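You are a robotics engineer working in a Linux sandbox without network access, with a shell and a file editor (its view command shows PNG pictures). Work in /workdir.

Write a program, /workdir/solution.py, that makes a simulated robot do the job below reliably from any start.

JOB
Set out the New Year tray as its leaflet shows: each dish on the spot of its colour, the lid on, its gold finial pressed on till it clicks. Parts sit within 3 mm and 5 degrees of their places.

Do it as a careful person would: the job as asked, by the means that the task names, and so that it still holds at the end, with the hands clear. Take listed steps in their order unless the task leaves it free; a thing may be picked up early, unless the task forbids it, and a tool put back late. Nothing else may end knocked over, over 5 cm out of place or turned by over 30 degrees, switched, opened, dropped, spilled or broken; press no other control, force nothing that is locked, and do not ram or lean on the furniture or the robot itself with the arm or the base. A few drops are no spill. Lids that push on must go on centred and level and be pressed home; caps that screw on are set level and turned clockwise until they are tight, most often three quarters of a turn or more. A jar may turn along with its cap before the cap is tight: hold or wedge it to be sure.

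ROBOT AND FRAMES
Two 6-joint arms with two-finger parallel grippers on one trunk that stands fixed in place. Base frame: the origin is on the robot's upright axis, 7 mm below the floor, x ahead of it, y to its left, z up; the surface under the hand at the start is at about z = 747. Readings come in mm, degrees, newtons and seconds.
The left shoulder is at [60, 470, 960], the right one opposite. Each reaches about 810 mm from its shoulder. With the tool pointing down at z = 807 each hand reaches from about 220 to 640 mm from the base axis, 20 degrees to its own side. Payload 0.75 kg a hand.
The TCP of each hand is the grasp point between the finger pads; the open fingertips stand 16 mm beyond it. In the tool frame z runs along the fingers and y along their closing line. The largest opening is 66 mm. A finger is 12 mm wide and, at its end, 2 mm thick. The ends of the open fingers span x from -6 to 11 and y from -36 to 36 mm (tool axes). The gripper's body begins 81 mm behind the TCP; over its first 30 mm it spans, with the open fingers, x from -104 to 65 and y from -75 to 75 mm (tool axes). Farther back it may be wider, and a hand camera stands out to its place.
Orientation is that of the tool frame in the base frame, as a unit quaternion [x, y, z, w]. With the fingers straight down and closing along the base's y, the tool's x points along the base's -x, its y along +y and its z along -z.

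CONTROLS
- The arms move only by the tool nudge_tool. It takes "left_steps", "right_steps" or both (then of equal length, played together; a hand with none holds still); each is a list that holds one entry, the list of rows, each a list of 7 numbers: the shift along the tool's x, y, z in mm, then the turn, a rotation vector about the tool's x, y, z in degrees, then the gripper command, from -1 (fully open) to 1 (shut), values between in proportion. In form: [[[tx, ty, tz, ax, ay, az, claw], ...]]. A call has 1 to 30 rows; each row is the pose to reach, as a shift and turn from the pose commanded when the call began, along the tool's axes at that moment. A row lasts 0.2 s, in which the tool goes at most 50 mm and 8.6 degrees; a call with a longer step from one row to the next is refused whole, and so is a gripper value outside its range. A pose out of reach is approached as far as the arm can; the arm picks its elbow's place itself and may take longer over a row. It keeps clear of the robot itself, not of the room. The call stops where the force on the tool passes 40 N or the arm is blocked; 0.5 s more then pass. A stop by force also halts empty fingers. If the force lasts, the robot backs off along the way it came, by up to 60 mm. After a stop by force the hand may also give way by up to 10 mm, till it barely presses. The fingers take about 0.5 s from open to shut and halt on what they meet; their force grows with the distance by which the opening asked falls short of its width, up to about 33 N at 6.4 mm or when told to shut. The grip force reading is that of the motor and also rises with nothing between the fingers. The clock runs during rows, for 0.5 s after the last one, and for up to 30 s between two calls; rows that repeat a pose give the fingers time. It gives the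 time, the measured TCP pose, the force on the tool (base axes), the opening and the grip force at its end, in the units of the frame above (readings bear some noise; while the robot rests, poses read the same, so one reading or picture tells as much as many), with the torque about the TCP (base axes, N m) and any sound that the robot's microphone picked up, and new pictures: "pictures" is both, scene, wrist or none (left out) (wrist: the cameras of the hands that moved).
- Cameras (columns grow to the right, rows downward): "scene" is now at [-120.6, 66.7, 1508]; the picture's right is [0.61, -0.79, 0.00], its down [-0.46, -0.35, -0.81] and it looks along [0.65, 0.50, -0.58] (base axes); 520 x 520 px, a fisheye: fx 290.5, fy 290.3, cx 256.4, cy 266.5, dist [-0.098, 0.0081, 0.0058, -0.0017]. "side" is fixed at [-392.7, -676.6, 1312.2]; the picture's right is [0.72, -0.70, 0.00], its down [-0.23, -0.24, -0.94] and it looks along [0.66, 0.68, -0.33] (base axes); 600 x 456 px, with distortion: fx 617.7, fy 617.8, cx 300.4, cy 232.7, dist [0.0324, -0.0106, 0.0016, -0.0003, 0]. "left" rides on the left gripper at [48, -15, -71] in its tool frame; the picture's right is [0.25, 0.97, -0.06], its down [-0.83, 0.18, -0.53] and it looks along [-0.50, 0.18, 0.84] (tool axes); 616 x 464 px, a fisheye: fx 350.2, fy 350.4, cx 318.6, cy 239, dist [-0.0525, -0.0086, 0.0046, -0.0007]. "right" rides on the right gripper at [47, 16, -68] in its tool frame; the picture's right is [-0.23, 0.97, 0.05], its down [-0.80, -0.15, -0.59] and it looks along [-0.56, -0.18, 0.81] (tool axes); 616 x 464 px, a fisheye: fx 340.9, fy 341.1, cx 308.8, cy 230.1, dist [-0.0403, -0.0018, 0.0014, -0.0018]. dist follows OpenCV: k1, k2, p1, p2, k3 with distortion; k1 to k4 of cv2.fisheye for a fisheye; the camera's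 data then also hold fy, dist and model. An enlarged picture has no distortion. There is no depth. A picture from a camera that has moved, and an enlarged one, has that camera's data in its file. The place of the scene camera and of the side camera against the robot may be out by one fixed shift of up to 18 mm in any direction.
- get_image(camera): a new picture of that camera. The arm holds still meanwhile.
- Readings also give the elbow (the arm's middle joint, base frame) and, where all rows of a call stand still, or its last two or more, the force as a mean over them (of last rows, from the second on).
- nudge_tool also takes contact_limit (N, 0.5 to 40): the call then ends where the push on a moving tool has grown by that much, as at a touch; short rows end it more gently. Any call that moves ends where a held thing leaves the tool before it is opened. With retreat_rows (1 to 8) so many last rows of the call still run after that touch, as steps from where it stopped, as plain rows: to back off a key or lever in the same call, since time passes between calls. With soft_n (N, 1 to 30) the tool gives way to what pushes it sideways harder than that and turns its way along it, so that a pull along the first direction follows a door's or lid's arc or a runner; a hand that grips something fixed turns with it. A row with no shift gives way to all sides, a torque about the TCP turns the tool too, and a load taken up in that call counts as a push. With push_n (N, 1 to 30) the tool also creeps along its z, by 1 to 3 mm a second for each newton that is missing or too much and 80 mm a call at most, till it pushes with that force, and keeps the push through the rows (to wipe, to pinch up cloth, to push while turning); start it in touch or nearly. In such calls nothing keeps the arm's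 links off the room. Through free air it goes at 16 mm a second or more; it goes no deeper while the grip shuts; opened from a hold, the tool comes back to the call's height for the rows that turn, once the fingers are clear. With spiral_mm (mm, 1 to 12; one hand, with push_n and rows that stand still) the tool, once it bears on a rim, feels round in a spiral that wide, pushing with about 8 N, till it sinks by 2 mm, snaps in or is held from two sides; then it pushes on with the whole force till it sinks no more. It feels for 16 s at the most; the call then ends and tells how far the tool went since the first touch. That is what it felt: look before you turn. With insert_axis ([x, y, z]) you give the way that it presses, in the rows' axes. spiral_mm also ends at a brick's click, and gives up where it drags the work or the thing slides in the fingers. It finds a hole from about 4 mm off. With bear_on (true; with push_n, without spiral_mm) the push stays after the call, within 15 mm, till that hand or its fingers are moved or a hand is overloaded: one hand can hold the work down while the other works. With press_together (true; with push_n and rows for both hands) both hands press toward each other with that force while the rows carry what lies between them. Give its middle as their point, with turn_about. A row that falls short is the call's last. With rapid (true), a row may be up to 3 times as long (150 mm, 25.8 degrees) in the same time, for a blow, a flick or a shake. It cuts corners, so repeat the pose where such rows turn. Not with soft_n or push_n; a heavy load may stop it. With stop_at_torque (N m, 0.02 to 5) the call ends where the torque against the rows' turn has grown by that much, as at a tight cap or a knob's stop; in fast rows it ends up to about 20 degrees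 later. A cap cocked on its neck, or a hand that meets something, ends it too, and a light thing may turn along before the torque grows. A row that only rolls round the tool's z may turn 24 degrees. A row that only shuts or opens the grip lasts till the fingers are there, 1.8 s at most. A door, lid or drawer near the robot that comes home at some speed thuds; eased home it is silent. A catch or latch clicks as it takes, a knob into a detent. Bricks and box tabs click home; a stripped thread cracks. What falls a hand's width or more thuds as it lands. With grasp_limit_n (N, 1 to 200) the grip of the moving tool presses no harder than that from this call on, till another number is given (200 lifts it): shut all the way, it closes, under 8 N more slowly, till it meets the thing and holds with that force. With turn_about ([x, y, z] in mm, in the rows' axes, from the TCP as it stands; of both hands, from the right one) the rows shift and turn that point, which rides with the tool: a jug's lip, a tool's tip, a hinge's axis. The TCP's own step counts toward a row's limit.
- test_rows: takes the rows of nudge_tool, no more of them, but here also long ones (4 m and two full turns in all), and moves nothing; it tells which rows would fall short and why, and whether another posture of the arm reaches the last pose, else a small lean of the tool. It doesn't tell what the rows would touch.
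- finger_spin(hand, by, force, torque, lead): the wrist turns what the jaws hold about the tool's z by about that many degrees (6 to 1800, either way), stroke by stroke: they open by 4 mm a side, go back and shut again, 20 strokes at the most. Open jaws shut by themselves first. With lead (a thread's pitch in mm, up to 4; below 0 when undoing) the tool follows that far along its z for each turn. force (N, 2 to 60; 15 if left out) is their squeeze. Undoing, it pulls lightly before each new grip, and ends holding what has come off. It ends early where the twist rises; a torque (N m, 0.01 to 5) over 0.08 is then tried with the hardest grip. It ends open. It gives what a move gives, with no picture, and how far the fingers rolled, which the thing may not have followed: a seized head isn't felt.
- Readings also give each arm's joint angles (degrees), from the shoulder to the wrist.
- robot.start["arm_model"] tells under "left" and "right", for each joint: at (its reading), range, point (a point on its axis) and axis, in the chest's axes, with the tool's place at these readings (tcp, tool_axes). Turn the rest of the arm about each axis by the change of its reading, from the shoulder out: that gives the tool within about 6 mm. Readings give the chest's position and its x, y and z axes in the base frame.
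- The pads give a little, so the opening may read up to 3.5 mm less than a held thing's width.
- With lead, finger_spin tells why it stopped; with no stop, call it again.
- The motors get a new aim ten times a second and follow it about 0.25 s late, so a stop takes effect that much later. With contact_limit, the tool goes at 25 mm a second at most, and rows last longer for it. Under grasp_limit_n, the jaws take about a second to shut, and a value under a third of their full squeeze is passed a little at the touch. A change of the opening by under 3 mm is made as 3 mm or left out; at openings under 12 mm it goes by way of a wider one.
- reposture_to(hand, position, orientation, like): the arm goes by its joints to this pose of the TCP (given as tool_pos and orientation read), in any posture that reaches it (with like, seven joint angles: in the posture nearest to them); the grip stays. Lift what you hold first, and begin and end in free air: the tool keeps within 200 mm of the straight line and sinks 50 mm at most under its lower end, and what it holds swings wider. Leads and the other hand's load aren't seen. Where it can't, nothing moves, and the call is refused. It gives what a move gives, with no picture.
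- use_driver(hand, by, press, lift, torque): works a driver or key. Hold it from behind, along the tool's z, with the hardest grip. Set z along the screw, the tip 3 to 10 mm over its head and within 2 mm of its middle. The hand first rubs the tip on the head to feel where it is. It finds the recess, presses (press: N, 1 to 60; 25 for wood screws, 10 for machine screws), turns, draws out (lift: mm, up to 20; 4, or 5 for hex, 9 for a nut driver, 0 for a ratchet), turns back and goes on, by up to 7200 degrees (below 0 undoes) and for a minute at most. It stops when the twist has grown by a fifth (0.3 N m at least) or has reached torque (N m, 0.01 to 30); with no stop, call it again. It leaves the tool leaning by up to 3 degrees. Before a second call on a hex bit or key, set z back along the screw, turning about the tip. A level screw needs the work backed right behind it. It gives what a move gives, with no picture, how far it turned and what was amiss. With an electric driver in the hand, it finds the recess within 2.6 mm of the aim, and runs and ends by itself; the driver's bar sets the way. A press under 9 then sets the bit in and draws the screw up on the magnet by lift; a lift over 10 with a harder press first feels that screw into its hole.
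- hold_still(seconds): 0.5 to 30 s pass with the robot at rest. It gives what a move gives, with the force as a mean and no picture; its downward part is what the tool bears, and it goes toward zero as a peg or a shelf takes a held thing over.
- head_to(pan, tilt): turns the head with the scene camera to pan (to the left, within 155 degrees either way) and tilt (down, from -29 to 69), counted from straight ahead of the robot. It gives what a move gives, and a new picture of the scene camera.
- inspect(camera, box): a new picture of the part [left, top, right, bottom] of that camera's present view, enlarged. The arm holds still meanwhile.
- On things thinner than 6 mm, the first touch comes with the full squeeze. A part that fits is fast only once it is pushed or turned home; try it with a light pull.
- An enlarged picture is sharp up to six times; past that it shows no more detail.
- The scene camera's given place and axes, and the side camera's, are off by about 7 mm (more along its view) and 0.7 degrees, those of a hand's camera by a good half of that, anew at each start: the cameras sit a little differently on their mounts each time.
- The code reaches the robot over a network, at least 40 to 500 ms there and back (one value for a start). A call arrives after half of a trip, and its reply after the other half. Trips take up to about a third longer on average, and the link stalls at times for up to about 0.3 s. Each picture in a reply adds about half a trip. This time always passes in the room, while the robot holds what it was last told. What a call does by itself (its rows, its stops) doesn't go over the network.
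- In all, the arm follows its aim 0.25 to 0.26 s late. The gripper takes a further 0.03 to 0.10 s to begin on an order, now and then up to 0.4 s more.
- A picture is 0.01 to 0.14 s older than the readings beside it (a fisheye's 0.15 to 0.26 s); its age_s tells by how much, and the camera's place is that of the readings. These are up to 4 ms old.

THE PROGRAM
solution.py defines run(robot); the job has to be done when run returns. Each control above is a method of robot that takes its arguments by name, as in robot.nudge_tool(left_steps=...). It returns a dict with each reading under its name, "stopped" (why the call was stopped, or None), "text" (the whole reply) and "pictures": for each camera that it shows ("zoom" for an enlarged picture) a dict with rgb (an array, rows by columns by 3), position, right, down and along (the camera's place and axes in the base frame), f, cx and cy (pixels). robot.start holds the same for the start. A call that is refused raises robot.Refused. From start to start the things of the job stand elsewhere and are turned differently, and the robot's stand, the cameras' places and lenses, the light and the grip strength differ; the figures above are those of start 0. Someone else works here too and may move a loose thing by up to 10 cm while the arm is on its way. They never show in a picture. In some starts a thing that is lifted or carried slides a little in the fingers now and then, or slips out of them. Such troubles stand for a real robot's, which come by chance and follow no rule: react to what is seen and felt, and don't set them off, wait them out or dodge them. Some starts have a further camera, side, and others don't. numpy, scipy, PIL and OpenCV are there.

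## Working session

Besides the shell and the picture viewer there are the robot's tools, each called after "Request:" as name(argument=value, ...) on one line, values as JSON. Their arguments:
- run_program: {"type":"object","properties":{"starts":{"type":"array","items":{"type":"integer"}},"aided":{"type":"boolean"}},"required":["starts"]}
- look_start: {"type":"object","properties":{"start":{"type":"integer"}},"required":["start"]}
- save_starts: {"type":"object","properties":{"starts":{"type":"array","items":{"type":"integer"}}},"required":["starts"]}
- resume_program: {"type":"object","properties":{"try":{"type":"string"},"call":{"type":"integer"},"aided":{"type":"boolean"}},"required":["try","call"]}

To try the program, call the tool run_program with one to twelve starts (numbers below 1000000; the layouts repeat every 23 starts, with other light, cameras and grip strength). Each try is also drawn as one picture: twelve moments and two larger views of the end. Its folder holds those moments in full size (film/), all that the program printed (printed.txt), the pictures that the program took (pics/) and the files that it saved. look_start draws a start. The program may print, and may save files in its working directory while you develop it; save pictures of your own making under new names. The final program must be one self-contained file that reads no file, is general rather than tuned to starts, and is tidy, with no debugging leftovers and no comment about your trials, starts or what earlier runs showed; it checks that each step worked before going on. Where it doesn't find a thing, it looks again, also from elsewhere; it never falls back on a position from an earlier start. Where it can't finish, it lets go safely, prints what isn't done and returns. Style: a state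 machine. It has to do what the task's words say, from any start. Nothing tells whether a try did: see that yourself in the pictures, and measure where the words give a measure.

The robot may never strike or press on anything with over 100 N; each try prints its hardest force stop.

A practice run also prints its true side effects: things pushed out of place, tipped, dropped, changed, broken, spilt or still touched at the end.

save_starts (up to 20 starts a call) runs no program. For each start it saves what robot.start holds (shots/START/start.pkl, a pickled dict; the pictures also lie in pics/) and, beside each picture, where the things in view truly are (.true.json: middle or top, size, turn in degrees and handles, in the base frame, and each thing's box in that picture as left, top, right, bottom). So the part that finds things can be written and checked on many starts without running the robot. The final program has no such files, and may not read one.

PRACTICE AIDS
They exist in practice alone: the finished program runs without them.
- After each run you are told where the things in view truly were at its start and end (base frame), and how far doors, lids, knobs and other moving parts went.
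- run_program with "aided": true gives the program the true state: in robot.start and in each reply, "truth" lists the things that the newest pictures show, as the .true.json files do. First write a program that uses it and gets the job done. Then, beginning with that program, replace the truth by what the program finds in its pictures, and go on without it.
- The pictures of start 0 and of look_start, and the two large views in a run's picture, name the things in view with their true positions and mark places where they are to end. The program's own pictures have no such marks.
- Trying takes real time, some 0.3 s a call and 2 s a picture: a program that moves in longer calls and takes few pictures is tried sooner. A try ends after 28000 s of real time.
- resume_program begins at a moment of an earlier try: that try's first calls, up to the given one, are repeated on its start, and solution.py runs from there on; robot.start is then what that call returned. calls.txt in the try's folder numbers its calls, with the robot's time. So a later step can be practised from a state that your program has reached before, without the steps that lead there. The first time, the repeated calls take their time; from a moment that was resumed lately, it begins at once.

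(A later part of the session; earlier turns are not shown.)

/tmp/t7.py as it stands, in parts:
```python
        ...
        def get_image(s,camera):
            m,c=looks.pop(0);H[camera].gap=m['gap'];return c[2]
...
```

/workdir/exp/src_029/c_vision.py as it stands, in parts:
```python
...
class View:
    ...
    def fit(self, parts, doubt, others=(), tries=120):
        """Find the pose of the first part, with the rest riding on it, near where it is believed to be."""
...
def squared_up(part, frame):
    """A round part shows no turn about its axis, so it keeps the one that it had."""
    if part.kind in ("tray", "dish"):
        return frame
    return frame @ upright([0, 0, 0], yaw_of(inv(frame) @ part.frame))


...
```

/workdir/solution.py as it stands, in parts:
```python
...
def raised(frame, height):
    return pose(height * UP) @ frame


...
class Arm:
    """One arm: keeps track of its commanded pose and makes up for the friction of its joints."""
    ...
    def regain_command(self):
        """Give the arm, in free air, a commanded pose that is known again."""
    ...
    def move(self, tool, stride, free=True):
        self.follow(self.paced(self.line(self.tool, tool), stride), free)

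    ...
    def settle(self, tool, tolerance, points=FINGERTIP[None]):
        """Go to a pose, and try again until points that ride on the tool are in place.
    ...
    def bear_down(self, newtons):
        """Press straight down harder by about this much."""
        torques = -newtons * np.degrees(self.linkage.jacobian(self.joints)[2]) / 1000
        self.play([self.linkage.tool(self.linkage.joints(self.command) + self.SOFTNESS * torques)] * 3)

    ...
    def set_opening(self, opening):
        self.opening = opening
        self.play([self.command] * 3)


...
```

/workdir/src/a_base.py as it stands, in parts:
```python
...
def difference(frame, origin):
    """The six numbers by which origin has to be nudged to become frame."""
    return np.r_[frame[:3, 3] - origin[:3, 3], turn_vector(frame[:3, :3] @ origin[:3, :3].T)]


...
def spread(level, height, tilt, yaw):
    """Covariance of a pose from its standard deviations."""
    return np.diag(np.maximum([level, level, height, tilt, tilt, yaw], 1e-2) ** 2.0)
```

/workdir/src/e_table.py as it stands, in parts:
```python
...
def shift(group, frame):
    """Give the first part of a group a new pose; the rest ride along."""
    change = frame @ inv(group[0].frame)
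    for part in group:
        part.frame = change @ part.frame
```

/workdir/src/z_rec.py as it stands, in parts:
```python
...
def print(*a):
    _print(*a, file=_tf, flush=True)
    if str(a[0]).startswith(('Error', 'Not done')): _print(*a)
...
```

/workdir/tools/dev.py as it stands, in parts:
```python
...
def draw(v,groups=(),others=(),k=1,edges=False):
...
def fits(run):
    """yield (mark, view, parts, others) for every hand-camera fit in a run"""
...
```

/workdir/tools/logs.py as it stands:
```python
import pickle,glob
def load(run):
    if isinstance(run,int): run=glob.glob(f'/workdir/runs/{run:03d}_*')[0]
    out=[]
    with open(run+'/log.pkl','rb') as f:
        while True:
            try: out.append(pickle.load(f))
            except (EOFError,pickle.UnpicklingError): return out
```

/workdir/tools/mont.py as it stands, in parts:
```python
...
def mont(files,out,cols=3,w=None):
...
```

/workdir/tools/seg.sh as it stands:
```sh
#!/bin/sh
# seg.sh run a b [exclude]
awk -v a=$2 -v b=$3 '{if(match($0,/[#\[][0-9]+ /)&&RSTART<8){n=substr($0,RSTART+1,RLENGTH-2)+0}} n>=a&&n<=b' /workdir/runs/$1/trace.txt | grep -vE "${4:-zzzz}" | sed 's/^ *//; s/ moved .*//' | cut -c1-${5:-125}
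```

Request:
run_program(starts=[1012,1014,1016,1017,1018,1019,1022,1027,1029,1033,1034,1020])

```text
start 1012: the program ran to its end; ended at 676 s after 442 calls; force stops 0; side effects: none; picture: runs/032_start1012/film.png
truly, at the start (base frame, mm): new year tray middle [467.0, 334.0, 771.0], turned -75.0 degrees; candy cup middle [489.0, 45.0, 777.0], turned -113.0 degrees; peanut roll dish middle [563.0, 41.0, 777.0], turned 85.0 degrees; roast peanut dish middle [383.0, -66.0, 777.0], turned 148.0 degrees; sesame ball dish middle [634.0, -42.0, 777.0], turned 157.0 degrees; green pea dish middle [487.0, -76.0, 777.0], turned -132.0 degrees; peanut roll dish middle [570.0, 170.0, 777.0], turned -151.0 degrees; roast peanut dish middle [369.0, 130.0, 777.0], turned 4.0 degrees; sesame ball dish middle [472.0, 141.0, 777.0], turned -40.0 degrees; green pea dish middle [386.0, 27.0, 777.0], turned -107.0 degrees; window lid middle [409.0, 628.0, 789.0], turned 156.0 degrees; lid finial middle [299.0, 355.0, 774.0], turned 112.0 degrees; new year tray board middle [451.0, 288.0, 753.0], turned -84.0 degrees; new year tray leaflet middle [741.0, 406.0, 880.0], turned -81.0 degrees
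truly, at the end (base frame, mm): new year tray middle [467.0, 334.0, 771.0], turned -75.0 degrees; candy cup middle [466.0, 335.0, 785.0], turned -131.0 degrees; peanut roll dish middle [449.0, 401.0, 785.0], turned 105.0 degrees; roast peanut dish middle [407.0, 370.0, 785.0], turned 150.0 degrees; sesame ball dish middle [400.0, 317.0, 785.0], turned -166.0 degrees; green pea dish middle [432.0, 275.0, 785.0], turned -120.0 degrees; peanut roll dish middle [484.0, 267.0, 785.0], turned -75.0 degrees; roast peanut dish middle [526.0, 299.0, 785.0], turned -31.0 degrees; sesame ball dish middle [533.0, 351.0, 785.0], turned 15.0 degrees; green pea dish middle [501.0, 394.0, 785.0], turned 60.0 degrees; window lid middle [468.0, 335.0, 797.0], turned 119.0 degrees; lid finial middle [468.0, 335.0, 829.0], turned 116.0 degrees

start 1014: the program ran to its end; ended at 928 s after 546 calls; force stops 0; side effects: none; picture: runs/032_start1014/film.png
truly, at the start (base frame, mm): new year tray middle [481.0, 162.0, 766.0], turned -106.0 degrees; candy cup middle [421.0, -116.0, 772.0], turned 129.0 degrees; peanut roll dish middle [293.0, 14.0, 772.0], turned 86.0 degrees; roast peanut dish middle [343.0, -196.0, 772.0], turned -148.0 degrees; sesame ball dish middle [436.0, -228.0, 772.0], turned 8.0 degrees; green pea dish middle [549.0, -122.0, 772.0], turned 175.0 degrees; peanut roll dish middle [530.0, -3.0, 772.0], turned 106.0 degrees; roast peanut dish middle [441.0, -25.0, 772.0], turned -1.0 degrees; sesame ball dish middle [595.0, -202.0, 772.0], turned 152.0 degrees; green pea dish middle [334.0, -115.0, 772.0], turned -48.0 degrees; window lid middle [428.0, 458.0, 784.0], turned 63.0 degrees; lid finial middle [285.0, 317.0, 769.0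], turned -124.0 degrees; new year tray board middle [449.0, 150.0, 748.0], turned -92.0 degrees
truly, at the end (base frame, mm): new year tray middle [481.0, 162.0, 766.0], turned -106.0 degrees; candy cup middle [481.0, 162.0, 780.0], turned 158.0 degrees; peanut roll dish middle [501.0, 227.0, 780.0], turned 74.0 degrees; roast peanut dish middle [514.0, 103.0, 780.0], turned -61.0 degrees; sesame ball dish middle [416.0, 180.0, 780.0], turned 164.0 degrees; green pea dish middle [539.0, 195.0, 780.0], turned 29.0 degrees; peanut roll dish middle [463.0, 97.0, 780.0], turned -106.0 degrees; roast peanut dish middle [448.0, 221.0, 780.0], turned 120.0 degrees; sesame ball dish middle [547.0, 143.0, 780.0], turned -16.0 degrees; green pea dish middle [422.0, 129.0, 780.0], turned -151.0 degrees; window lid middle [482.0, 162.0, 792.0], turned 24.0 degrees; lid finial middle [482.0, 162.0, 823.0], turned -176.0 degrees

start 1016: the program ran to its end; ended at 838 s after 524 calls; force stops 0; side effects: none; picture: runs/032_start1016/film.png
truly, at the start (base frame, mm): new year tray middle [510.0, 216.0, 765.0], turned -82.0 degrees; candy cup middle [485.0, -68.0, 771.0], turned -168.0 degrees; peanut roll dish middle [571.0, 30.0, 771.0], turned -155.0 degrees; roast peanut dish middle [427.0, -164.0, 771.0], turned 125.0 degrees; sesame ball dish middle [332.0, -131.0, 771.0], turned 165.0 degrees; green pea dish middle [589.0, -67.0, 771.0], turned -105.0 degrees; peanut roll dish middle [382.0, 37.0, 771.0], turned 29.0 degrees; roast peanut dish middle [601.0, -166.0, 771.0], turned -34.0 degrees; sesame ball dish middle [373.0, -57.0, 771.0], turned -44.0 degrees; green pea dish middle [465.0, 62.0, 771.0], turned -58.0 degrees; window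 lid middle [509.0, 485.0, 783.0], turned 169.0 degrees; lid finial middle [354.0, 346.0, 769.0], turned 179.0 degrees; new year tray board middle [479.0, 204.0, 748.0], turned -90.0 degrees
truly, at the end (base frame, mm): new year tray middle [509.0, 217.0, 765.0], turned -83.0 degrees; candy cup middle [510.0, 217.0, 780.0], turned -64.0 degrees; peanut roll dish middle [517.0, 150.0, 779.0], turned -83.0 degrees; roast peanut dish middle [456.0, 258.0, 779.0], turned 143.0 degrees; sesame ball dish middle [442.0, 210.0, 779.0], turned -173.0 degrees; green pea dish middle [551.0, 271.0, 779.0], turned 53.0 degrees; peanut roll dish middle [500.0, 284.0, 779.0], turned 98.0 degrees; roast peanut dish middle [562.0, 176.0, 779.0], turned -38.0 degrees; sesame ball dish middle [577.0, 225.0, 779.0], turned 7.0 degrees; green pea dish middle [469.0, 163.0, 779.0], turned -128.0 degrees; window lid middle [510.0, 217.0, 791.0], turned 140.0 degrees; lid finial middle [510.0, 217.0, 822.0], turned 151.0 degrees

start 1017: the program ran to its end; ended at 705 s after 425 calls; force stops 0; side effects: none; picture: runs/032_start1017/film.png
truly, at the start (base frame, mm): new year tray middle [477.0, 299.0, 765.0], turned -10.0 degrees; candy cup middle [450.0, 29.0, 771.0], turned -54.0 degrees; peanut roll dish middle [353.0, 159.0, 771.0], turned 42.0 degrees; roast peanut dish middle [549.0, 54.0, 771.0], turned 92.0 degrees; sesame ball dish middle [361.0, 30.0, 771.0], turned 38.0 degrees; green pea dish middle [323.0, -76.0, 771.0], turned -150.0 degrees; peanut roll dish middle [483.0, -73.0, 771.0], turned -13.0 degrees; roast peanut dish middle [596.0, -63.0, 771.0], turned -18.0 degrees; sesame ball dish middle [565.0, 154.0, 771.0], turned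 71.0 degrees; green pea dish middle [444.0, 119.0, 771.0], turned -19.0 degrees; window lid middle [527.0, 529.0, 782.0], turned -96.0 degrees; lid finial middle [345.0, 538.0, 768.0], turned -37.0 degrees; new year tray board middle [469.0, 291.0, 748.0], turned -94.0 degrees; new year tray leaflet middle [760.0, 259.0, 875.0], turned -94.0 degrees
truly, at the end (base frame, mm): new year tray middle [478.0, 298.0, 765.0], turned -10.0 degrees; candy cup middle [478.0, 298.0, 780.0], turned -45.0 degrees; peanut roll dish middle [542.0, 287.0, 779.0], turned -10.0 degrees; roast peanut dish middle [531.0, 336.0, 779.0], turned 35.0 degrees; sesame ball dish middle [468.0, 234.0, 779.0], turned -99.0 degrees; green pea dish middle [442.0, 352.0, 779.0], turned 125.0 degrees; peanut roll dish middle [415.0, 309.0, 779.0], turned 170.0 degrees; roast peanut dish middle [425.0, 261.0, 779.0], turned -145.0 degrees; sesame ball dish middle [490.0, 363.0, 779.0], turned 80.0 degrees; green pea dish middle [515.0, 246.0, 779.0], turned -55.0 degrees; window lid middle [479.0, 299.0, 790.0], turned -129.0 degrees; lid finial middle [479.0, 299.0, 820.0], turned -66.0 degrees

start 1018: the program ran to its end; ended at 919 s after 578 calls; force stops 0; side effects: none; picture: runs/032_start1018/film.png
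truly, at the start (base frame, mm): new year tray middle [548.0, 189.0, 759.0], turned -96.0 degrees; candy cup middle [534.0, -36.0, 765.0], turned -137.0 degrees; peanut roll dish middle [404.0, 44.0, 765.0], turned 149.0 degrees; roast peanut dish middle [590.0, -105.0, 765.0], turned 23.0 degrees; sesame ball dish middle [606.0, 14.0, 765.0], turned 172.0 degrees; green pea dish middle [362.0, 122.0, 765.0], turned -46.0 degrees; peanut roll dish middle [654.0, -180.0, 765.0], turned -142.0 degrees; roast peanut dish middle [506.0, -175.0, 765.0], turned -68.0 degrees; sesame ball dish middle [382.0, -77.0, 765.0], turned 29.0 degrees; green pea dish middle [359.0, -163.0, 765.0], turned 56.0 degrees; window lid middle [571.0, 440.0, 777.0], turned -83.0 degrees; lid finial middle [410.0, 440.0, 763.0], turned 174.0 degrees; new year tray board middle [530.0, 166.0, 742.0], turned -97.0 degrees
truly, at the end (base frame, mm): new year tray middle [548.0, 189.0, 759.0], turned -95.0 degrees; candy cup middle [547.0, 189.0, 773.0], turned -70.0 degrees; peanut roll dish middle [553.0, 256.0, 773.0], turned 85.0 degrees; roast peanut dish middle [590.0, 138.0, 773.0], turned -50.0 degrees; sesame ball dish middle [614.0, 183.0, 773.0], turned -5.0 degrees; green pea dish middle [495.0, 146.0, 773.0], turned -140.0 degrees; peanut roll dish middle [542.0, 121.0, 773.0], turned -95.0 degrees; roast peanut dish middle [506.0, 240.0, 773.0], turned 130.0 degrees; sesame ball dish middle [482.0, 195.0, 773.0], turned 175.0 degrees; green pea dish middle [600.0, 231.0, 773.0], turned 40.0 degrees; window lid middle [547.0, 189.0, 785.0], turned -150.0 degrees; lid finial middle [547.0, 189.0, 816.0], turned 56.0 degrees

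start 1019: the program ran to its end; ended at 812 s after 461 calls; force stops 0; side effects: none; picture: runs/032_start1019/film.png
truly, at the start (base frame, mm): new year tray middle [485.0, 277.0, 771.0], turned -82.0 degrees; candy cup middle [440.0, -21.0, 777.0], turned -36.0 degrees; peanut roll dish middle [435.0, 83.0, 777.0], turned 85.0 degrees; roast peanut dish middle [331.0, -2.0, 777.0], turned -49.0 degrees; sesame ball dish middle [574.0, 94.0, 777.0], turned -54.0 degrees; green pea dish middle [465.0, -97.0, 777.0], turned 77.0 degrees; peanut roll dish middle [547.0, -119.0, 777.0], turned 12.0 degrees; roast peanut dish middle [345.0, -106.0, 777.0], turned 96.0 degrees; sesame ball dish middle [550.0, -32.0, 777.0], turned 125.0 degrees; green pea dish middle [299.0, 78.0, 777.0], turned 1.0 degrees; window lid middle [499.0, 516.0, 789.0], turned -111.0 degrees; lid finial middle [340.0, 342.0, 775.0], turned 175.0 degrees; new year tray board middle [463.0, 235.0, 754.0], turned -92.0 degrees; new year tray leaflet middle [762.0, 264.0, 880.0], turned -88.0 degrees
truly, at the end (base frame, mm): new year tray middle [486.0, 277.0, 771.0], turned -82.0 degrees; candy cup middle [485.0, 277.0, 786.0], turned 34.0 degrees; peanut roll dish middle [476.0, 344.0, 786.0], turned 98.0 degrees; roast peanut dish middle [540.0, 236.0, 786.0], turned -37.0 degrees; sesame ball dish middle [554.0, 285.0, 786.0], turned 7.0 degrees; green pea dish middle [444.0, 222.0, 786.0], turned -127.0 degrees; peanut roll dish middle [494.0, 208.0, 786.0], turned -83.0 degrees; roast peanut dish middle [432.0, 319.0, 786.0], turned 142.0 degrees; sesame ball dish middle [418.0, 267.0, 786.0], turned -173.0 degrees; green pea dish middle [527.0, 331.0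, 786.0], turned 52.0 degrees; window lid middle [487.0, 277.0, 798.0], turned -143.0 degrees; lid finial middle [487.0, 277.0, 829.0], turned 161.0 degrees

start 1022: the program ran to its end; ended at 1037 s after 545 calls; force stops 0; side effects: none; picture: runs/032_start1022/film.png
truly, at the start (base frame, mm): new year tray middle [562.0, 196.0, 767.0], turned -83.0 degrees; candy cup middle [571.0, -67.0, 773.0], turned 151.0 degrees; peanut roll dish middle [375.0, 157.0, 773.0], turned -161.0 degrees; roast peanut dish middle [508.0, -149.0, 773.0], turned 109.0 degrees; sesame ball dish middle [409.0, 20.0, 773.0], turned 115.0 degrees; green pea dish middle [413.0, -93.0, 773.0], turned -68.0 degrees; peanut roll dish middle [377.0, -167.0, 773.0], turned -47.0 degrees; roast peanut dish middle [677.0, -199.0, 773.0], turned -114.0 degrees; sesame ball dish middle [621.0, 13.0, 773.0], turned -24.0 degrees; green pea dish middle [526.0, 12.0, 773.0], turned 173.0 degrees; window lid middle [580.0, 450.0, 785.0], turned 25.0 degrees; lid finial middle [427.0, 409.0, 771.0], turned -163.0 degrees; new year tray board middle [531.0, 175.0, 750.0], turned -92.0 degrees
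truly, at the end (base frame, mm): new year tray middle [559.0, 197.0, 767.0], turned -82.0 degrees; candy cup middle [559.0, 198.0, 782.0], turned 176.0 degrees; peanut roll dish middle [549.0, 265.0, 782.0], turned 98.0 degrees; roast peanut dish middle [504.0, 239.0, 782.0], turned 143.0 degrees; sesame ball dish middle [491.0, 188.0, 782.0], turned -172.0 degrees; green pea dish middle [518.0, 143.0, 782.0], turned -127.0 degrees; peanut roll dish middle [568.0, 131.0, 782.0], turned -82.0 degrees; roast peanut dish middle [612.0, 157.0, 782.0], turned -38.0 degrees; sesame ball dish middle [626.0, 206.0, 782.0], turned 8.0 degrees; green pea dish middle [600.0, 252.0, 782.0], turned 53.0 degrees; window lid middle [558.0, 198.0, 793.0], turned 0.0 degrees; lid finial middle [558.0, 198.0, 825.0], turned -87.0 degrees

start 1027: the program ran to its end; ended at 708 s after 399 calls; force stops 0; side effects: none; picture: runs/032_start1027/film.png
truly, at the start (base frame, mm): new year tray middle [475.0, 324.0, 766.0], turned -83.0 degrees; candy cup middle [462.0, -16.0, 772.0], turned -160.0 degrees; peanut roll dish middle [555.0, 147.0, 772.0], turned 73.0 degrees; roast peanut dish middle [306.0, 267.0, 772.0], turned 98.0 degrees; sesame ball dish middle [590.0, 42.0, 772.0], turned -78.0 degrees; green pea dish middle [333.0, -62.0, 772.0], turned 162.0 degrees; peanut roll dish middle [371.0, 40.0, 772.0], turned 145.0 degrees; roast peanut dish middle [446.0, 120.0, 772.0], turned -48.0 degrees; sesame ball dish middle [626.0, -60.0, 772.0], turned -143.0 degrees; green pea dish middle [315.0, 137.0, 772.0], turned 20.0 degrees; window lid middle [460.0, 641.0, 783.0], turned -116.0 degrees; lid finial middle [343.0, 360.0, 769.0], turned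 77.0 degrees; new year tray board middle [467.0, 296.0, 748.0], turned -90.0 degrees
truly, at the end (base frame, mm): new year tray middle [479.0, 323.0, 766.0], turned -83.0 degrees; candy cup middle [478.0, 323.0, 780.0], turned -81.0 degrees; peanut roll dish middle [487.0, 256.0, 780.0], turned -83.0 degrees; roast peanut dish middle [426.0, 366.0, 780.0], turned 142.0 degrees; sesame ball dish middle [413.0, 316.0, 780.0], turned -173.0 degrees; green pea dish middle [436.0, 271.0, 780.0], turned -128.0 degrees; peanut roll dish middle [472.0, 390.0, 780.0], turned 97.0 degrees; roast peanut dish middle [531.0, 281.0, 780.0], turned -39.0 degrees; sesame ball dish middle [546.0, 331.0, 780.0], turned 7.0 degrees; green pea dish middle [521.0, 376.0, 780.0], turned 52.0 degrees; window lid middle [478.0, 323.0, 792.0], turned -157.0 degrees; lid finial middle [478.0, 323.0, 822.0], turned 77.0 degrees

start 1029: the program ran to its end; ended at 755 s after 502 calls; force stops 0; side effects: none; picture: runs/032_start1029/film.png
truly, at the start (base frame, mm): new year tray middle [497.0, 234.0, 770.0], turned -93.0 degrees; candy cup middle [463.0, -6.0, 776.0], turned 64.0 degrees; peanut roll dish middle [587.0, -100.0, 776.0], turned 134.0 degrees; roast peanut dish middle [372.0, 59.0, 776.0], turned 72.0 degrees; sesame ball dish middle [341.0, -27.0, 776.0], turned 8.0 degrees; green pea dish middle [589.0, 86.0, 776.0], turned 158.0 degrees; peanut roll dish middle [331.0, -157.0, 774.0], turned -100.0 degrees; roast peanut dish middle [458.0, 87.0, 776.0], turned -41.0 degrees; sesame ball dish middle [562.0, -2.0, 776.0], turned -6.0 degrees; green pea dish middle [461.0, -107.0, 776.0], turned -103.0 degrees; window lid middle [470.0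, 530.0, 788.0], turned 44.0 degrees; lid finial middle [314.0, 216.0, 774.0], turned 141.0 degrees; new year tray board middle [473.0, 233.0, 753.0], turned -89.0 degrees; new year tray leaflet middle [762.0, 153.0, 880.0], turned -87.0 degrees
truly, at the end (base frame, mm): new year tray middle [497.0, 234.0, 770.0], turned -93.0 degrees; candy cup middle [496.0, 234.0, 785.0], turned 120.0 degrees; peanut roll dish middle [494.0, 167.0, 784.0], turned -93.0 degrees; roast peanut dish middle [453.0, 283.0, 784.0], turned 132.0 degrees; sesame ball dish middle [564.0, 231.0, 784.0], turned -3.0 degrees; green pea dish middle [546.0, 279.0, 784.0], turned 42.0 degrees; peanut roll dish middle [501.0, 300.0, 784.0], turned 87.0 degrees; roast peanut dish middle [542.0, 184.0, 784.0], turned -48.0 degrees; sesame ball dish middle [432.0, 238.0, 784.0], turned 177.0 degrees; green pea dish middle [448.0, 190.0, 784.0], turned -138.0 degrees; window lid middle [498.0, 234.0, 796.0], turned 13.0 degrees; lid finial middle [498.0, 234.0, 826.0], turned 155.0 degrees

start 1033: the program ran to its end; ended at 967 s after 515 calls; force stops 0; side effects: none; picture: runs/032_start1033/film.png
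truly, at the start (base frame, mm): new year tray middle [466.0, 171.0, 761.0], turned -79.0 degrees; candy cup middle [441.0, -69.0, 767.0], turned 173.0 degrees; peanut roll dish middle [513.0, -69.0, 767.0], turned 63.0 degrees; roast peanut dish middle [291.0, -139.0, 767.0], turned -116.0 degrees; sesame ball dish middle [431.0, -162.0, 767.0], turned 108.0 degrees; green pea dish middle [312.0, -64.0, 767.0], turned -82.0 degrees; peanut roll dish middle [532.0, 18.0, 767.0], turned 179.0 degrees; roast peanut dish middle [443.0, 15.0, 767.0], turned -122.0 degrees; sesame ball dish middle [317.0, 23.0, 767.0], turned -93.0 degrees; green pea dish middle [563.0, -164.0, 767.0], turned 170.0 degrees; window lid middle [467.0, 518.0, 778.0], turned 93.0 degrees; lid finial middle [606.0, 408.0, 765.0], turned 109.0 degrees; new year tray board middle [455.0, 179.0, 745.0], turned -96.0 degrees
truly, at the end (base frame, mm): new year tray middle [472.0, 166.0, 761.0], turned -81.0 degrees; candy cup middle [473.0, 167.0, 775.0], turned 116.0 degrees; peanut roll dish middle [482.0, 106.0, 774.0], turned -81.0 degrees; roast peanut dish middle [522.0, 130.0, 774.0], turned -36.0 degrees; sesame ball dish middle [412.0, 157.0, 774.0], turned -171.0 degrees; green pea dish middle [507.0, 216.0, 777.0], turned 54.0 degrees; peanut roll dish middle [463.0, 226.0, 774.0], turned 99.0 degrees; roast peanut dish middle [423.0, 202.0, 775.0], turned 144.0 degrees; sesame ball dish middle [533.0, 175.0, 774.0], turned 9.0 degrees; green pea dish middle [436.0, 117.0, 775.0], turned -126.0 degrees; window lid middle [473.0, 166.0, 785.0], turned 42.0 degrees; lid finial middle [473.0, 166.0, 813.0], turned 71.0 degrees

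start 1034: the program ran to its end; ended at 791 s after 484 calls; force stops 0; side effects: none; picture: runs/032_start1034/film.png
truly, at the start (base frame, mm): new year tray middle [484.0, 245.0, 762.0], turned -86.0 degrees; candy cup middle [495.0, -24.0, 767.0], turned -146.0 degrees; peanut roll dish middle [480.0, 68.0, 767.0], turned 3.0 degrees; roast peanut dish middle [586.0, -118.0, 767.0], turned -172.0 degrees; sesame ball dish middle [363.0, -138.0, 767.0], turned -65.0 degrees; green pea dish middle [342.0, 84.0, 767.0], turned 180.0 degrees; peanut roll dish middle [485.0, -109.0, 767.0], turned -100.0 degrees; roast peanut dish middle [587.0, -27.0, 767.0], turned -95.0 degrees; sesame ball dish middle [310.0, 238.0, 767.0], turned 67.0 degrees; green pea dish middle [351.0, -6.0, 767.0], turned 150.0 degrees; window lid middle [479.0, 492.0, 778.0], turned -86.0 degrees; lid finial middle [311.0, 451.0, 765.0], turned -174.0 degrees; new year tray board middle [466.0, 226.0, 745.0], turned -86.0 degrees
truly, at the end (base frame, mm): new year tray middle [486.0, 243.0, 762.0], turned -86.0 degrees; candy cup middle [486.0, 243.0, 777.0], turned 149.0 degrees; peanut roll dish middle [482.0, 306.0, 775.0], turned 95.0 degrees; roast peanut dish middle [439.0, 284.0, 775.0], turned 139.0 degrees; sesame ball dish middle [550.0, 247.0, 775.0], turned 4.0 degrees; green pea dish middle [445.0, 194.0, 775.0], turned -131.0 degrees; peanut roll dish middle [492.0, 179.0, 775.0], turned -85.0 degrees; roast peanut dish middle [534.0, 201.0, 775.0], turned -41.0 degrees; sesame ball dish middle [422.0, 238.0, 775.0], turned -176.0 degrees; green pea dish middle [529.0, 291.0, 775.0], turned 49.0 degrees; window lid middle [486.0, 243.0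, 786.0], turned -122.0 degrees; lid finial middle [486.0, 243.0, 815.0], turned 161.0 degrees

start 1020: the program ran to its end; ended at 858 s after 525 calls; force stops 0; side effects: none; picture: runs/032_start1020/film.png
truly, at the start (base frame, mm): new year tray middle [525.0, 200.0, 755.0], turned -78.0 degrees; candy cup middle [502.0, -85.0, 761.0], turned 65.0 degrees; peanut roll dish middle [617.0, -108.0, 761.0], turned -154.0 degrees; roast peanut dish middle [488.0, 15.0, 761.0], turned -133.0 degrees; sesame ball dish middle [424.0, -181.0, 761.0], turned -109.0 degrees; green pea dish middle [515.0, -173.0, 761.0], turned -64.0 degrees; peanut roll dish middle [409.0, -67.0, 761.0], turned -134.0 degrees; roast peanut dish middle [692.0, -195.0, 758.0], turned -153.0 degrees; sesame ball dish middle [617.0, 1.0, 761.0], turned -141.0 degrees; green pea dish middle [372.0, 169.0, 761.0], turned -133.0 degrees; window lid middle [556.0, 493.0, 773.0], turned 162.0 degrees; lid finial middle [387.0, 399.0, 759.0], turned -69.0 degrees; new year tray board middle [523.0, 171.0, 738.0], turned -93.0 degrees
truly, at the end (base frame, mm): new year tray middle [523.0, 201.0, 755.0], turned -78.0 degrees; candy cup middle [524.0, 201.0, 769.0], turned 101.0 degrees; peanut roll dish middle [509.0, 264.0, 769.0], turned 102.0 degrees; roast peanut dish middle [468.0, 237.0, 769.0], turned 147.0 degrees; sesame ball dish middle [458.0, 188.0, 769.0], turned -168.0 degrees; green pea dish middle [559.0, 256.0, 769.0], turned 58.0 degrees; peanut roll dish middle [537.0, 136.0, 769.0], turned -78.0 degrees; roast peanut dish middle [578.0, 166.0, 769.0], turned -32.0 degrees; sesame ball dish middle [587.0, 216.0, 769.0], turned 12.0 degrees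; green pea dish middle [487.0, 146.0, 769.0], turned -122.0 degrees; window lid middle [524.0, 200.0, 781.0], turned 141.0 degrees; lid finial middle [524.0, 200.0, 811.0], turned -153.0 degrees
```

```bash
cd /workdir && cat > tools/sum.sh <<'E'
#!/bin/sh
for d in /workdir/runs/$1_*; do echo "== ${d##*/}: $(tail -1 $d/trace.txt | cut -c1-30) moves $(grep -c MOVE $d/trace.txt) snap $(grep -c 'heard: snap' $d/trace.txt) thud $(grep -c 'heard: thud' $d/trace.txt)"; grep -E '^(Setback|Cannot|Error|While)' $d/trace.txt | sed -E 's/the \w+ arm stopped.*held thing left.*/SLIP/' | cut -c1-120 | head -10; done
E
chmod +x tools/sum.sh; tools/sum.sh 032
```

```text
== 032_start1012: Done: the dishes are on their  moves 13 snap 1 thud 0
== 032_start1014: Done: the dishes are on their  moves 17 snap 1 thud 0
== 032_start1016: Done: the dishes are on their  moves 16 snap 1 thud 0
Setback in approach: the blue dish has been moved
== 032_start1017: Done: the dishes are on their  moves 13 snap 1 thud 0
Setback in approach: the blue dish has been moved
== 032_start1018: Done: the dishes are on their  moves 17 snap 1 thud 0
Setback in carry: SLIP
Setback in carry: SLIP
== 032_start1019: Done: the dishes are on their  moves 15 snap 1 thud 0
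Setback in approach: the white dish has been moved
== 032_start1020: Done: the dishes are on their  moves 17 snap 1 thud 0
Setback in approach: the lid has been moved
== 032_start1022: Done: the dishes are on their  moves 17 snap 1 thud 0
Setback in grasp: the white dish has been moved
== 032_start1027: Done: the dishes are on their  moves 11 snap 1 thud 0
== 032_start1029: Done: the dishes are on their  moves 15 snap 1 thud 0
== 032_start1033: Done: the dishes are on their  moves 16 snap 1 thud 0
Setback in carry: SLIP
Setback in carry: SLIP
== 032_start1034: Done: the dishes are on their  moves 14 snap 1 thud 0
Setback in carry: SLIP
```

```bash
cd /workdir && grep -E '=>|MOVE|Setback|discover|lost|trace' runs/032_start1033/trace.txt | cut -c1-135 | tail -24; n=$(grep -n 'MOVE yellow' runs/032_start1033/trace.txt | tail -1 | cut -d: -f1); tail -n +$n runs/032_start1033/trace.txt | grep -vE 'settle|sight' | head -36 | sed 's/^ *//' | cut -c1-110
```

```text
  => white dish PLACED [0.2 0.3 -0.0 -0.0 0.0 0.0] m0.91
  MOVE blue dish by left from [328.4 22.5 749.3] to [540.7 183.1 756.8] placing True lean 0 site [-4.0 20.5 22.5]
  => blue dish PLACED [-0.2 -0.8 0.0 0.0 0.0 -0.0] m0.95
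     discover: was missing {} now {} []
  MOVE blue dish by right from [442.7 -164.4 749.3] to [310.0 30.0 749.3] placing False lean 0 site [-4.0 20.5 22.5]
  => blue dish parked [-1.1 0.3 0.0 0.0 0.0 -0.4] m0.89
  MOVE blue dish by left from [310.8 29.2 749.3] to [421.8 159.2 756.8] placing True lean 0 site [-4.0 20.5 22.5]
  => blue dish PLACED [-0.9 0.9 -0.0 -0.0 0.0 -0.6] m0.91
  MOVE yellow dish by left from [323.4 -65.0 749.3] to [518.4 220.8 756.8] placing True lean 13 site [-3.1 -20.8 23.4]
  => yellow dish PLACED [0.0 0.6 0.0 0.0 -0.0 -0.4] m0.86
     discover: was missing {} now {} []
  MOVE yellow dish by right from [576.1 -166.6 749.3] to [310.0 40.0 749.3] placing False lean 0 site [28.4 8.3 22.5]
  => yellow dish parked [-1.2 2.7 0.0 0.0 0.0 -0.5] m0.94
  MOVE yellow dish by left from [312.4 38.3 749.3] to [448.0 117.7 756.8] placing True lean 0 site [28.4 8.3 22.5]
  => yellow dish PLACED [-0.1 0.2 -0.0 0.0 0.0 0.5] m0.96
     discover: was missing {} now {} []
  MOVE lid by left from [480.2 522.6 749.3] to [485.0 167.8 756.8] placing True lean 0 site [0.0 -0.0 44.6]
Setback in carry: the left arm stopped: stopped in row 5 (left hand): the held thing left the tool; the commanded pose is now the measu
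     lost lid 480.8 521.2 821.2
     discover: was missing {('lid', ''): 1} now {} [('lid', '480.9 521.4 749.3', 0)]
  MOVE lid by left from [480.9 521.4 749.3] to [485.0 167.8 756.8] placing True lean 0 site [0.0 -0.0 44.6]
  => lid PLACED [1.0 -0.4 0.0 -0.0 -0.0 0.0] m0.95
  MOVE finial by left from [621.0 411.3 749.3] to [486.1 167.0 798.3] placing True lean 0 site [-0.0 0.0 15.0]
  => finial PLACED [-0.1 0.3 0.0 0.0 -0.0 0.4] m0.95
MOVE yellow dish by left from [312.4 38.3 749.3] to [448.0 117.7 756.8] placing True lean 0 site [28.4 8.3 22.
#402 approach
#406 grasp
#410 lift
#412 held m0.96 n136 change [-0.2 0.1 -0.2 -0.3 0.0 -0.0] gap 1.6
#412 carry
#415 held m0.98 n136 change [0.1 -0.0 0.1 -0.1 0.1 0.2] gap 1.6
#415 OFF [1.2 -0.6 41.3 -0.1 -0.1 0.1]
#415 lower
#417 held m0.97 n136 change [0.0 -0.0 0.0 -0.1 0.1 0.0] gap 1.6
#417 OFF [-0.2 0.6 33.1 -0.0 -0.1 0.1]
#419 held m0.96 n136 change [0.0 -0.0 0.0 -0.1 -0.0 0.0] gap 1.6
#419 OFF [-0.9 1.1 15.2 0.1 -0.2 -0.2]
#424 held m0.98 n136 change [0.0 -0.0 0.0 -0.0 0.1 0.0] gap 1.6
#424 OFF [0.4 -0.0 16.4 -0.2 -0.2 0.0]
#426 held m0.95 n136 change [-0.0 0.0 -0.0 -0.1 -0.0 -0.0] gap 1.6
#426 OFF [0.4 -0.1 10.4 0.1 -0.1 0.0]
#428 held m0.93 n137 change [-0.0 0.0 0.1 -0.0 -0.1 0.0] gap 1.6
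#428 OFF [0.3 -0.4 0.1 -0.1 -0.2 -0.3]
#428 release
=> yellow dish PLACED [-0.1 0.2 -0.0 0.0 0.0 0.5] m0.96
#433 choose
#433 survey
discover: was missing {} now {} []
#440 choose
MOVE lid by left from [480.2 522.6 749.3] to [485.0 167.8 756.8] placing True lean 0 site [0.0 -0.0 44.6]
#440 approach
#443 grasp
#448 lift
#450 held m0.97 n69 change [-0.2 -0.1 0.0 -0.1 -0.1 -0.0] gap 10.2
#450 carry
[451 nudge_tool] stopped in row 5 (left hand): the held thing left the tool; the commanded pose is now the mea
Setback in carry: the left arm stopped: stopped in row 5 (left hand): the held thing left the tool; the comman
#451 recover
lost lid 480.8 521.2 821.2
#451 survey
```

```bash
cd /workdir && export OMP_NUM_THREADS=1; n=$(grep -n 'MOVE yellow' runs/032_start1033/trace.txt | head -1 | cut -d: -f1); tail -n +$n runs/032_start1033/trace.txt | grep -vE 'settle|held' | head -32 | sed 's/^ *//' | cut -c1-125 | tail -22; tools/seg.sh 032_start1033 466 515 'settle|held' 120 | tail -42 | head -24; cat > /tmp/t11.py <<'E'
exec(open('/workdir/tools/dev.py').read())
run='032_start1033';ims=[]
for k,view,parts,others in fits('/workdir/runs/'+run):
    if parts[0].kind=='tray' and k['state']=='release' and k['n']>425:
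        v=view();shift(parts,k['fit'].frame)
        for p in parts[1:]:
            f=v.fit([p],spread(2,3,3,2),[q for q in parts if q is not p]+others);print(k['n'],p,'m%.2f n%d'%(f.match,f.points),difference(inv(p.frame)@squared_up(p,f.frame),np.eye(4)).round(1))
        ims.append(draw(v))
mont(ims,'/tmp/a.png',2,690)
E
python /tmp/t11.py | grep -E 'yellow|white'
```

```text
#360 sight tray ok m0.87 n584 sur [-0.2 0.1 -0.0 -0.1 -0.0 -0.0] moved [-0.1 0.0 -0.0 -0.0 -0.0 0.0]
#360 OFF [-1.0 0.6 32.6 0.3 0.1 0.0]
#362 sight tray ok m0.86 n564 sur [0.1 -0.0 -0.0 0.1 -0.1 0.0] moved [0.0 -0.0 0.0 0.0 -0.0 0.0]
#362 OFF [-0.8 -0.4 16.7 -0.3 0.1 -0.1]
#365 sight tray ok m0.86 n537 sur [0.2 0.0 0.1 0.0 0.1 0.1] moved [0.1 0.0 0.0 0.0 0.0 0.0]
#365 OFF [-0.4 0.4 10.0 0.1 -0.2 -0.2]
#367 sight tray ok m0.85 n516 sur [-0.2 -0.0 -0.0 -0.2 0.2 -0.0] moved [-0.0 0.0 -0.0 -0.0 0.0 -0.0]
#367 OFF [-0.2 -1.5 3.7 -0.4 -0.0 -0.0]
#367 release
#372 sight tray ok m0.87 n682 sur [2.0 -2.0 -0.3 -0.1 -0.0 -1.3] moved [0.7 -0.7 -0.0 -0.0 0.0 -0.6]
=> yellow dish PLACED [0.0 0.6 0.0 0.0 -0.0 -0.4] m0.86
#372 choose
#372 survey
discover: was missing {} now {} []
#379 choose
MOVE yellow dish by right from [576.1 -166.6 749.3] to [310.0 40.0 749.3] placing False lean 0 site [28.4 8.3 22.5]
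#379 approach
#382 sight yellow dish ok m0.92 n223 sur [-2.6 -0.8 -0.3 -0.1 -0.3 0.1] moved [-1.7 -0.3 0.0 0.0 -0.0 0.1]
#382 grasp
#385 sight yellow dish ok m0.94 n203 sur [0.0 -0.3 0.5 -0.0 -0.1 0.1] moved [-0.0 -0.2 0.1 0.0 -0.0 0.0]
#387 lift
#389 carry
#474 OFF [-0.3 1.2 33.4 0.2 0.2 -0.3]
#477 sight tray ok m0.67 n924 sur [0.1 -0.0 -0.1 0.3 -0.1 0.1]
#477 OFF [0.7 -0.1 15.0 -0.6 -0.4 0.0]
#479 sight tray ok m0.65 n763 sur [0.2 -0.1 -0.3 0.1 -0.1 0.0]
#479 OFF [0.9 -0.3 1.2 -0.2 0.3 -0.1]
#480 bear F [-3.9 2.8 3.4] at [472.9 169.3 818.0] None
#481 sight tray ok m0.66 n763 sur [0.1 -0.1 0.3 0.3 0.2 -0.1]
#481 OFF [1.1 -0.5 0.1 -0.5 -0.2 0.1]
#481 release
#486 sight tray ok m0.71 n1365 sur [0.1 -0.2 -0.9 -0.0 -0.1 -0.1]
=> lid PLACED [1.0 -0.4 0.0 -0.0 -0.0 0.0] m0.95
#486 choose
MOVE finial by left from [621.0 411.3 749.3] to [486.1 167.0 798.3] placing True lean 0 site [-0.0 0.0 15.0]
#486 approach
#490 sight finial ok m0.91 n54 sur [-3.4 -0.0 0.3 0.0 0.7 -0.0]
#490 grasp
#492 sight finial ok m0.94 n52 sur [-0.3 0.0 0.8 0.0 0.3 0.0]
#494 lift
#496 carry
#499 sight lid ok m0.92 n127 sur [-1.1 0.3 0.3 -0.1 0.3 0.0]
#499 OFF [1.4 -2.4 22.7 -0.3 -0.2 -0.2]
#499 lower
#501 sight lid ok m0.94 n120 sur [-0.1 -0.2 0.2 -0.1 0.1 0.0]
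#501 OFF [-0.5 -0.2 14.0 0.0 -0.2 0.1]
433 white dish m0.00 n0 [ 0. -0.  0. -0. -0. -0.]
433 yellow dish m0.93 n147 [-0.8 -1.1  1.8 -2.1  1.4  0.1]
433 white dish m0.96 n111 [-0.4  0.2  0.9 -0.8  1.2  0. ]
486 white dish m0.74 n118 [ 0.6  0.4 -0.4  0.3 -0.4  0.1]
486 yellow dish m0.99 n102 [-0.1 -0.1  2.2 -0.5 -0.5  0.5]
486 white dish m0.88 n199 [ 2.2  0.3  0.1  0.1 -2.6 -0.8]
486 yellow dish m0.89 n115 [ 0.1 -0.5  0.2 -0.8 -0.2 -0.1]
```

View /tmp/a.png

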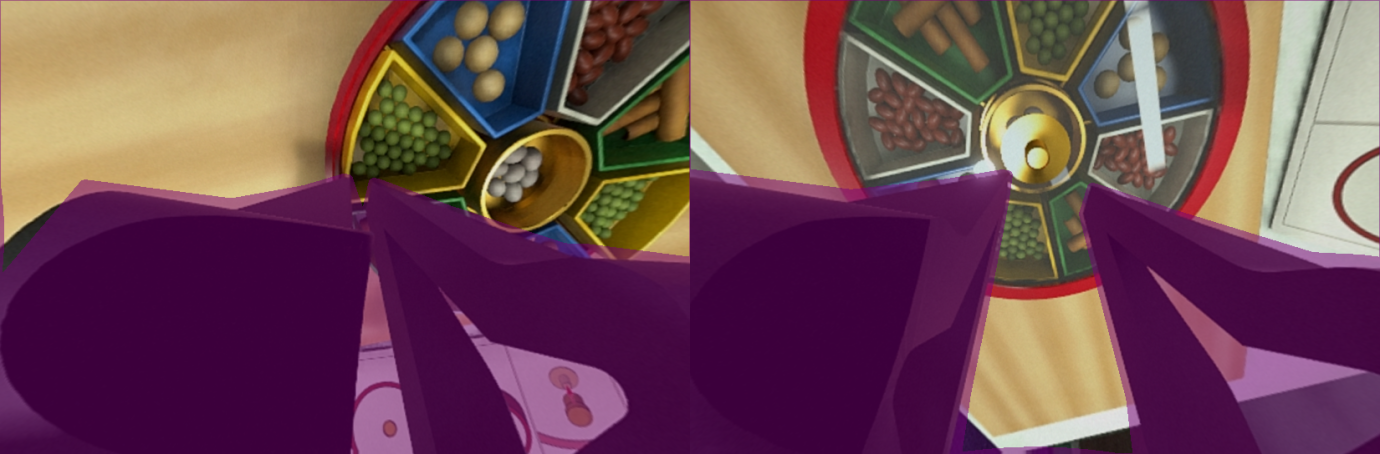

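```bash
cd /workdir && export OMP_NUM_THREADS=1; cat > /tmp/t12.py <<'E'
import sys,glob,re,numpy as np;sys.path[:0]=['/workdir/tools']
from logs import load
np.set_printoptions(precision=1,suppress=True,linewidth=200)
for d in sorted(sum((glob.glob('/workdir/runs/'+a+'*') for a in sys.argv[1:]),[])):
    T=None
    for a,k,r in load(d):
        if a=='get_image' and r.get('truth') and len(r['truth'])>=12: T=r['truth']
    if not T: continue
    tr=[t for t in T if t['name']=='new year tray'][0];S=tr['size'][0]/216
    z=lambda w:np.array(sorted(t['centre'][2]-tr['centre'][2]-14*S for t in T if w in t['name'] and np.linalg.norm(np.subtract(t['centre'],tr['centre']))<90))
    L=open(d+'/trace.txt').read().split('\n');rel=[];off=0
    for l in L:
        if ' OFF ' in l: off=float(l.split('[')[1].split()[2])
        if 'dish PLACED' in l: rel.append(off)
    print(d[14:],'S%.2f'%S,'cup',z('cup'),'dishes',z('dish'),'released',np.sort(rel)[-4:])
print(T[1])
E
python /tmp/t12.py 026 028 031
```

```text
026_start0 S1.05 cup [-0.6] dishes [-0.6 -0.6 -0.6 -0.6 -0.6 -0.6 -0.6 -0.6] released [-0.   0.2  0.4  0.5]
026_start4 S1.02 cup [0.7] dishes [-0.3 -0.3 -0.3 -0.3 -0.3 -0.3 -0.3 -0.3] released [0.1 0.2 0.3 3.4]
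026_start5 S0.99 cup [1.1] dishes [0.1 0.1 0.1 0.1 0.1 0.1 0.1 0.1] released [0.4 0.7 0.8 2.4]
026_start6 S1.02 cup [0.7] dishes [-0.3 -0.3 -0.3 -0.3 -0.3 -0.3 -0.3 -0.3] released [0.1 0.4 0.5 1.6]
026_start7 S1.04 cup [0.4] dishes [0.4 0.4 0.4 0.4 0.4 0.4 0.4 0.4] released [-0.2 -0.1  0.   0.2]
028_start13 S0.99 cup [0.2] dishes [0.2 0.2 0.2 0.2 0.2 0.2 0.2 0.2] released [0.1 0.2 0.3 0.4]
028_start19 S1.00 cup [0.] dishes [0. 0. 0. 0. 0. 0. 0. 0.] released [0.1 0.1 0.3 0.3]
028_start21 S0.93 cup [1.] dishes [-0. -0. -0. -0. -0. -0.  1.  1.] released [0.3 0.5 0.5 1.1]
028_start3 S0.98 cup [0.3] dishes [-0.7 -0.7 -0.7 -0.7 -0.7 -0.7 -0.7 -0.7] released [0.1 0.4 0.5 0.5]
028_start37 S0.96 cup [0.5] dishes [-0.5 -0.5 -0.5 -0.5 -0.5 -0.5 -0.5 -0.5] released [0.1 0.4 0.4 1.3]
028_start7 S1.04 cup [0.4] dishes [0.4 0.4 0.4 0.4 0.4] released [-0.5 -0.4 -0.1  0.6]
031_start12 S1.06 cup [0.1] dishes [0.1 0.1 0.1 0.1 0.1 0.1] released [-0.1  0.1  0.3  0.3]
031_start18 S1.07 cup [0.] dishes [0. 0. 0. 0.] released [-0.2  0.3  0.3  0.4]
031_start3 S0.98 cup [0.3] dishes [-0.7 -0.7 -0.7 -0.7 -0.7 -0.7 -0.7 -0.7] released [-0.2  0.   0.1  0.2]
031_start7 S1.04 cup [0.4] dishes [0.4 0.4 0.4 0.4 0.4 0.4 0.4 0.4] released [0.1 0.3 0.5 0.8]
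{'name': 'candy cup', 'centre': [489.0, 274.0, 786.0], 'size': [60.0, 60.0, 35.0], 'yaw': 35.0, 'tilt': 0, 'foot_top_z': [768.0, 803.0]}
```

```bash
cd /workdir && export OMP_NUM_THREADS=1; cat > /tmp/t13.py <<'E'
import sys,numpy as np;sys.path[:0]=['/workdir/tools']
from logs import load
n=0
for a,k,r in load('/workdir/runs/032_start1033'):
    if a in('mark','start'): continue
    n+=1
    if 364<=n<=371 and a=='nudge_tool': print(n,r['left_tool_pos'],r['left_force'],r['left_finger_gap'],r['left_gripper_force'],r.get('heard'))
E
python /tmp/t13.py; cat src/[a-d]_*.py > solution.py; cat >> solution.py <<'E'

def run(robot):
    arm = Arm(robot, 'left')
    def tell(tag):
        T = robot.get_image(camera='left')['truth']
        print(tag, arm.reading[:3, 3].round(1), arm.force, arm.gap, arm.reply.get('heard'), [(t['name'][:9], t['centre'], t['tilt']) for t in T if t['name'] in ('new year tray', 'green pea dish', 'candy cup') and t['centre'][1] > 100])
    arm.opening = 7.0; arm.regain_command(); tell('start')
    top = arm.tool
    arm.settle(raised(top, -35), 1); arm.move(raised(top, -48), 4); arm.set_opening(0); tell('gripped')
    for _ in range(3): arm.bear_down(3); tell('pressed')
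    arm.move(raised(arm.tool, 12), 3); tell('lifted')
    arm.move(raised(arm.tool, -12), 3); arm.set_opening(7); arm.move(top, 5); tell('end')
E
```

```text
364 [522.9, 212.4, 807.1] [1.1, 0.2, -0.5] 1.6 32.9 None
366 [523.3, 210.9, 800.7] [-3.1, 2.2, 1.3] 1.6 33.4 None
368 [523.3, 210.8, 800.5] [1.8, 0.0, 0.3] 1.6 33.0 None
369 [524.0, 210.8, 800.3] [3.2, -2.0, -0.7] 7.4 0.1 None
370 [524.3, 210.3, 815.4] [0.2, 0.4, -2.3] 7.4 0.0 None
371 [524.2, 210.3, 850.5] [0.6, 0.2, -2.0] 7.4 0.0 None
```

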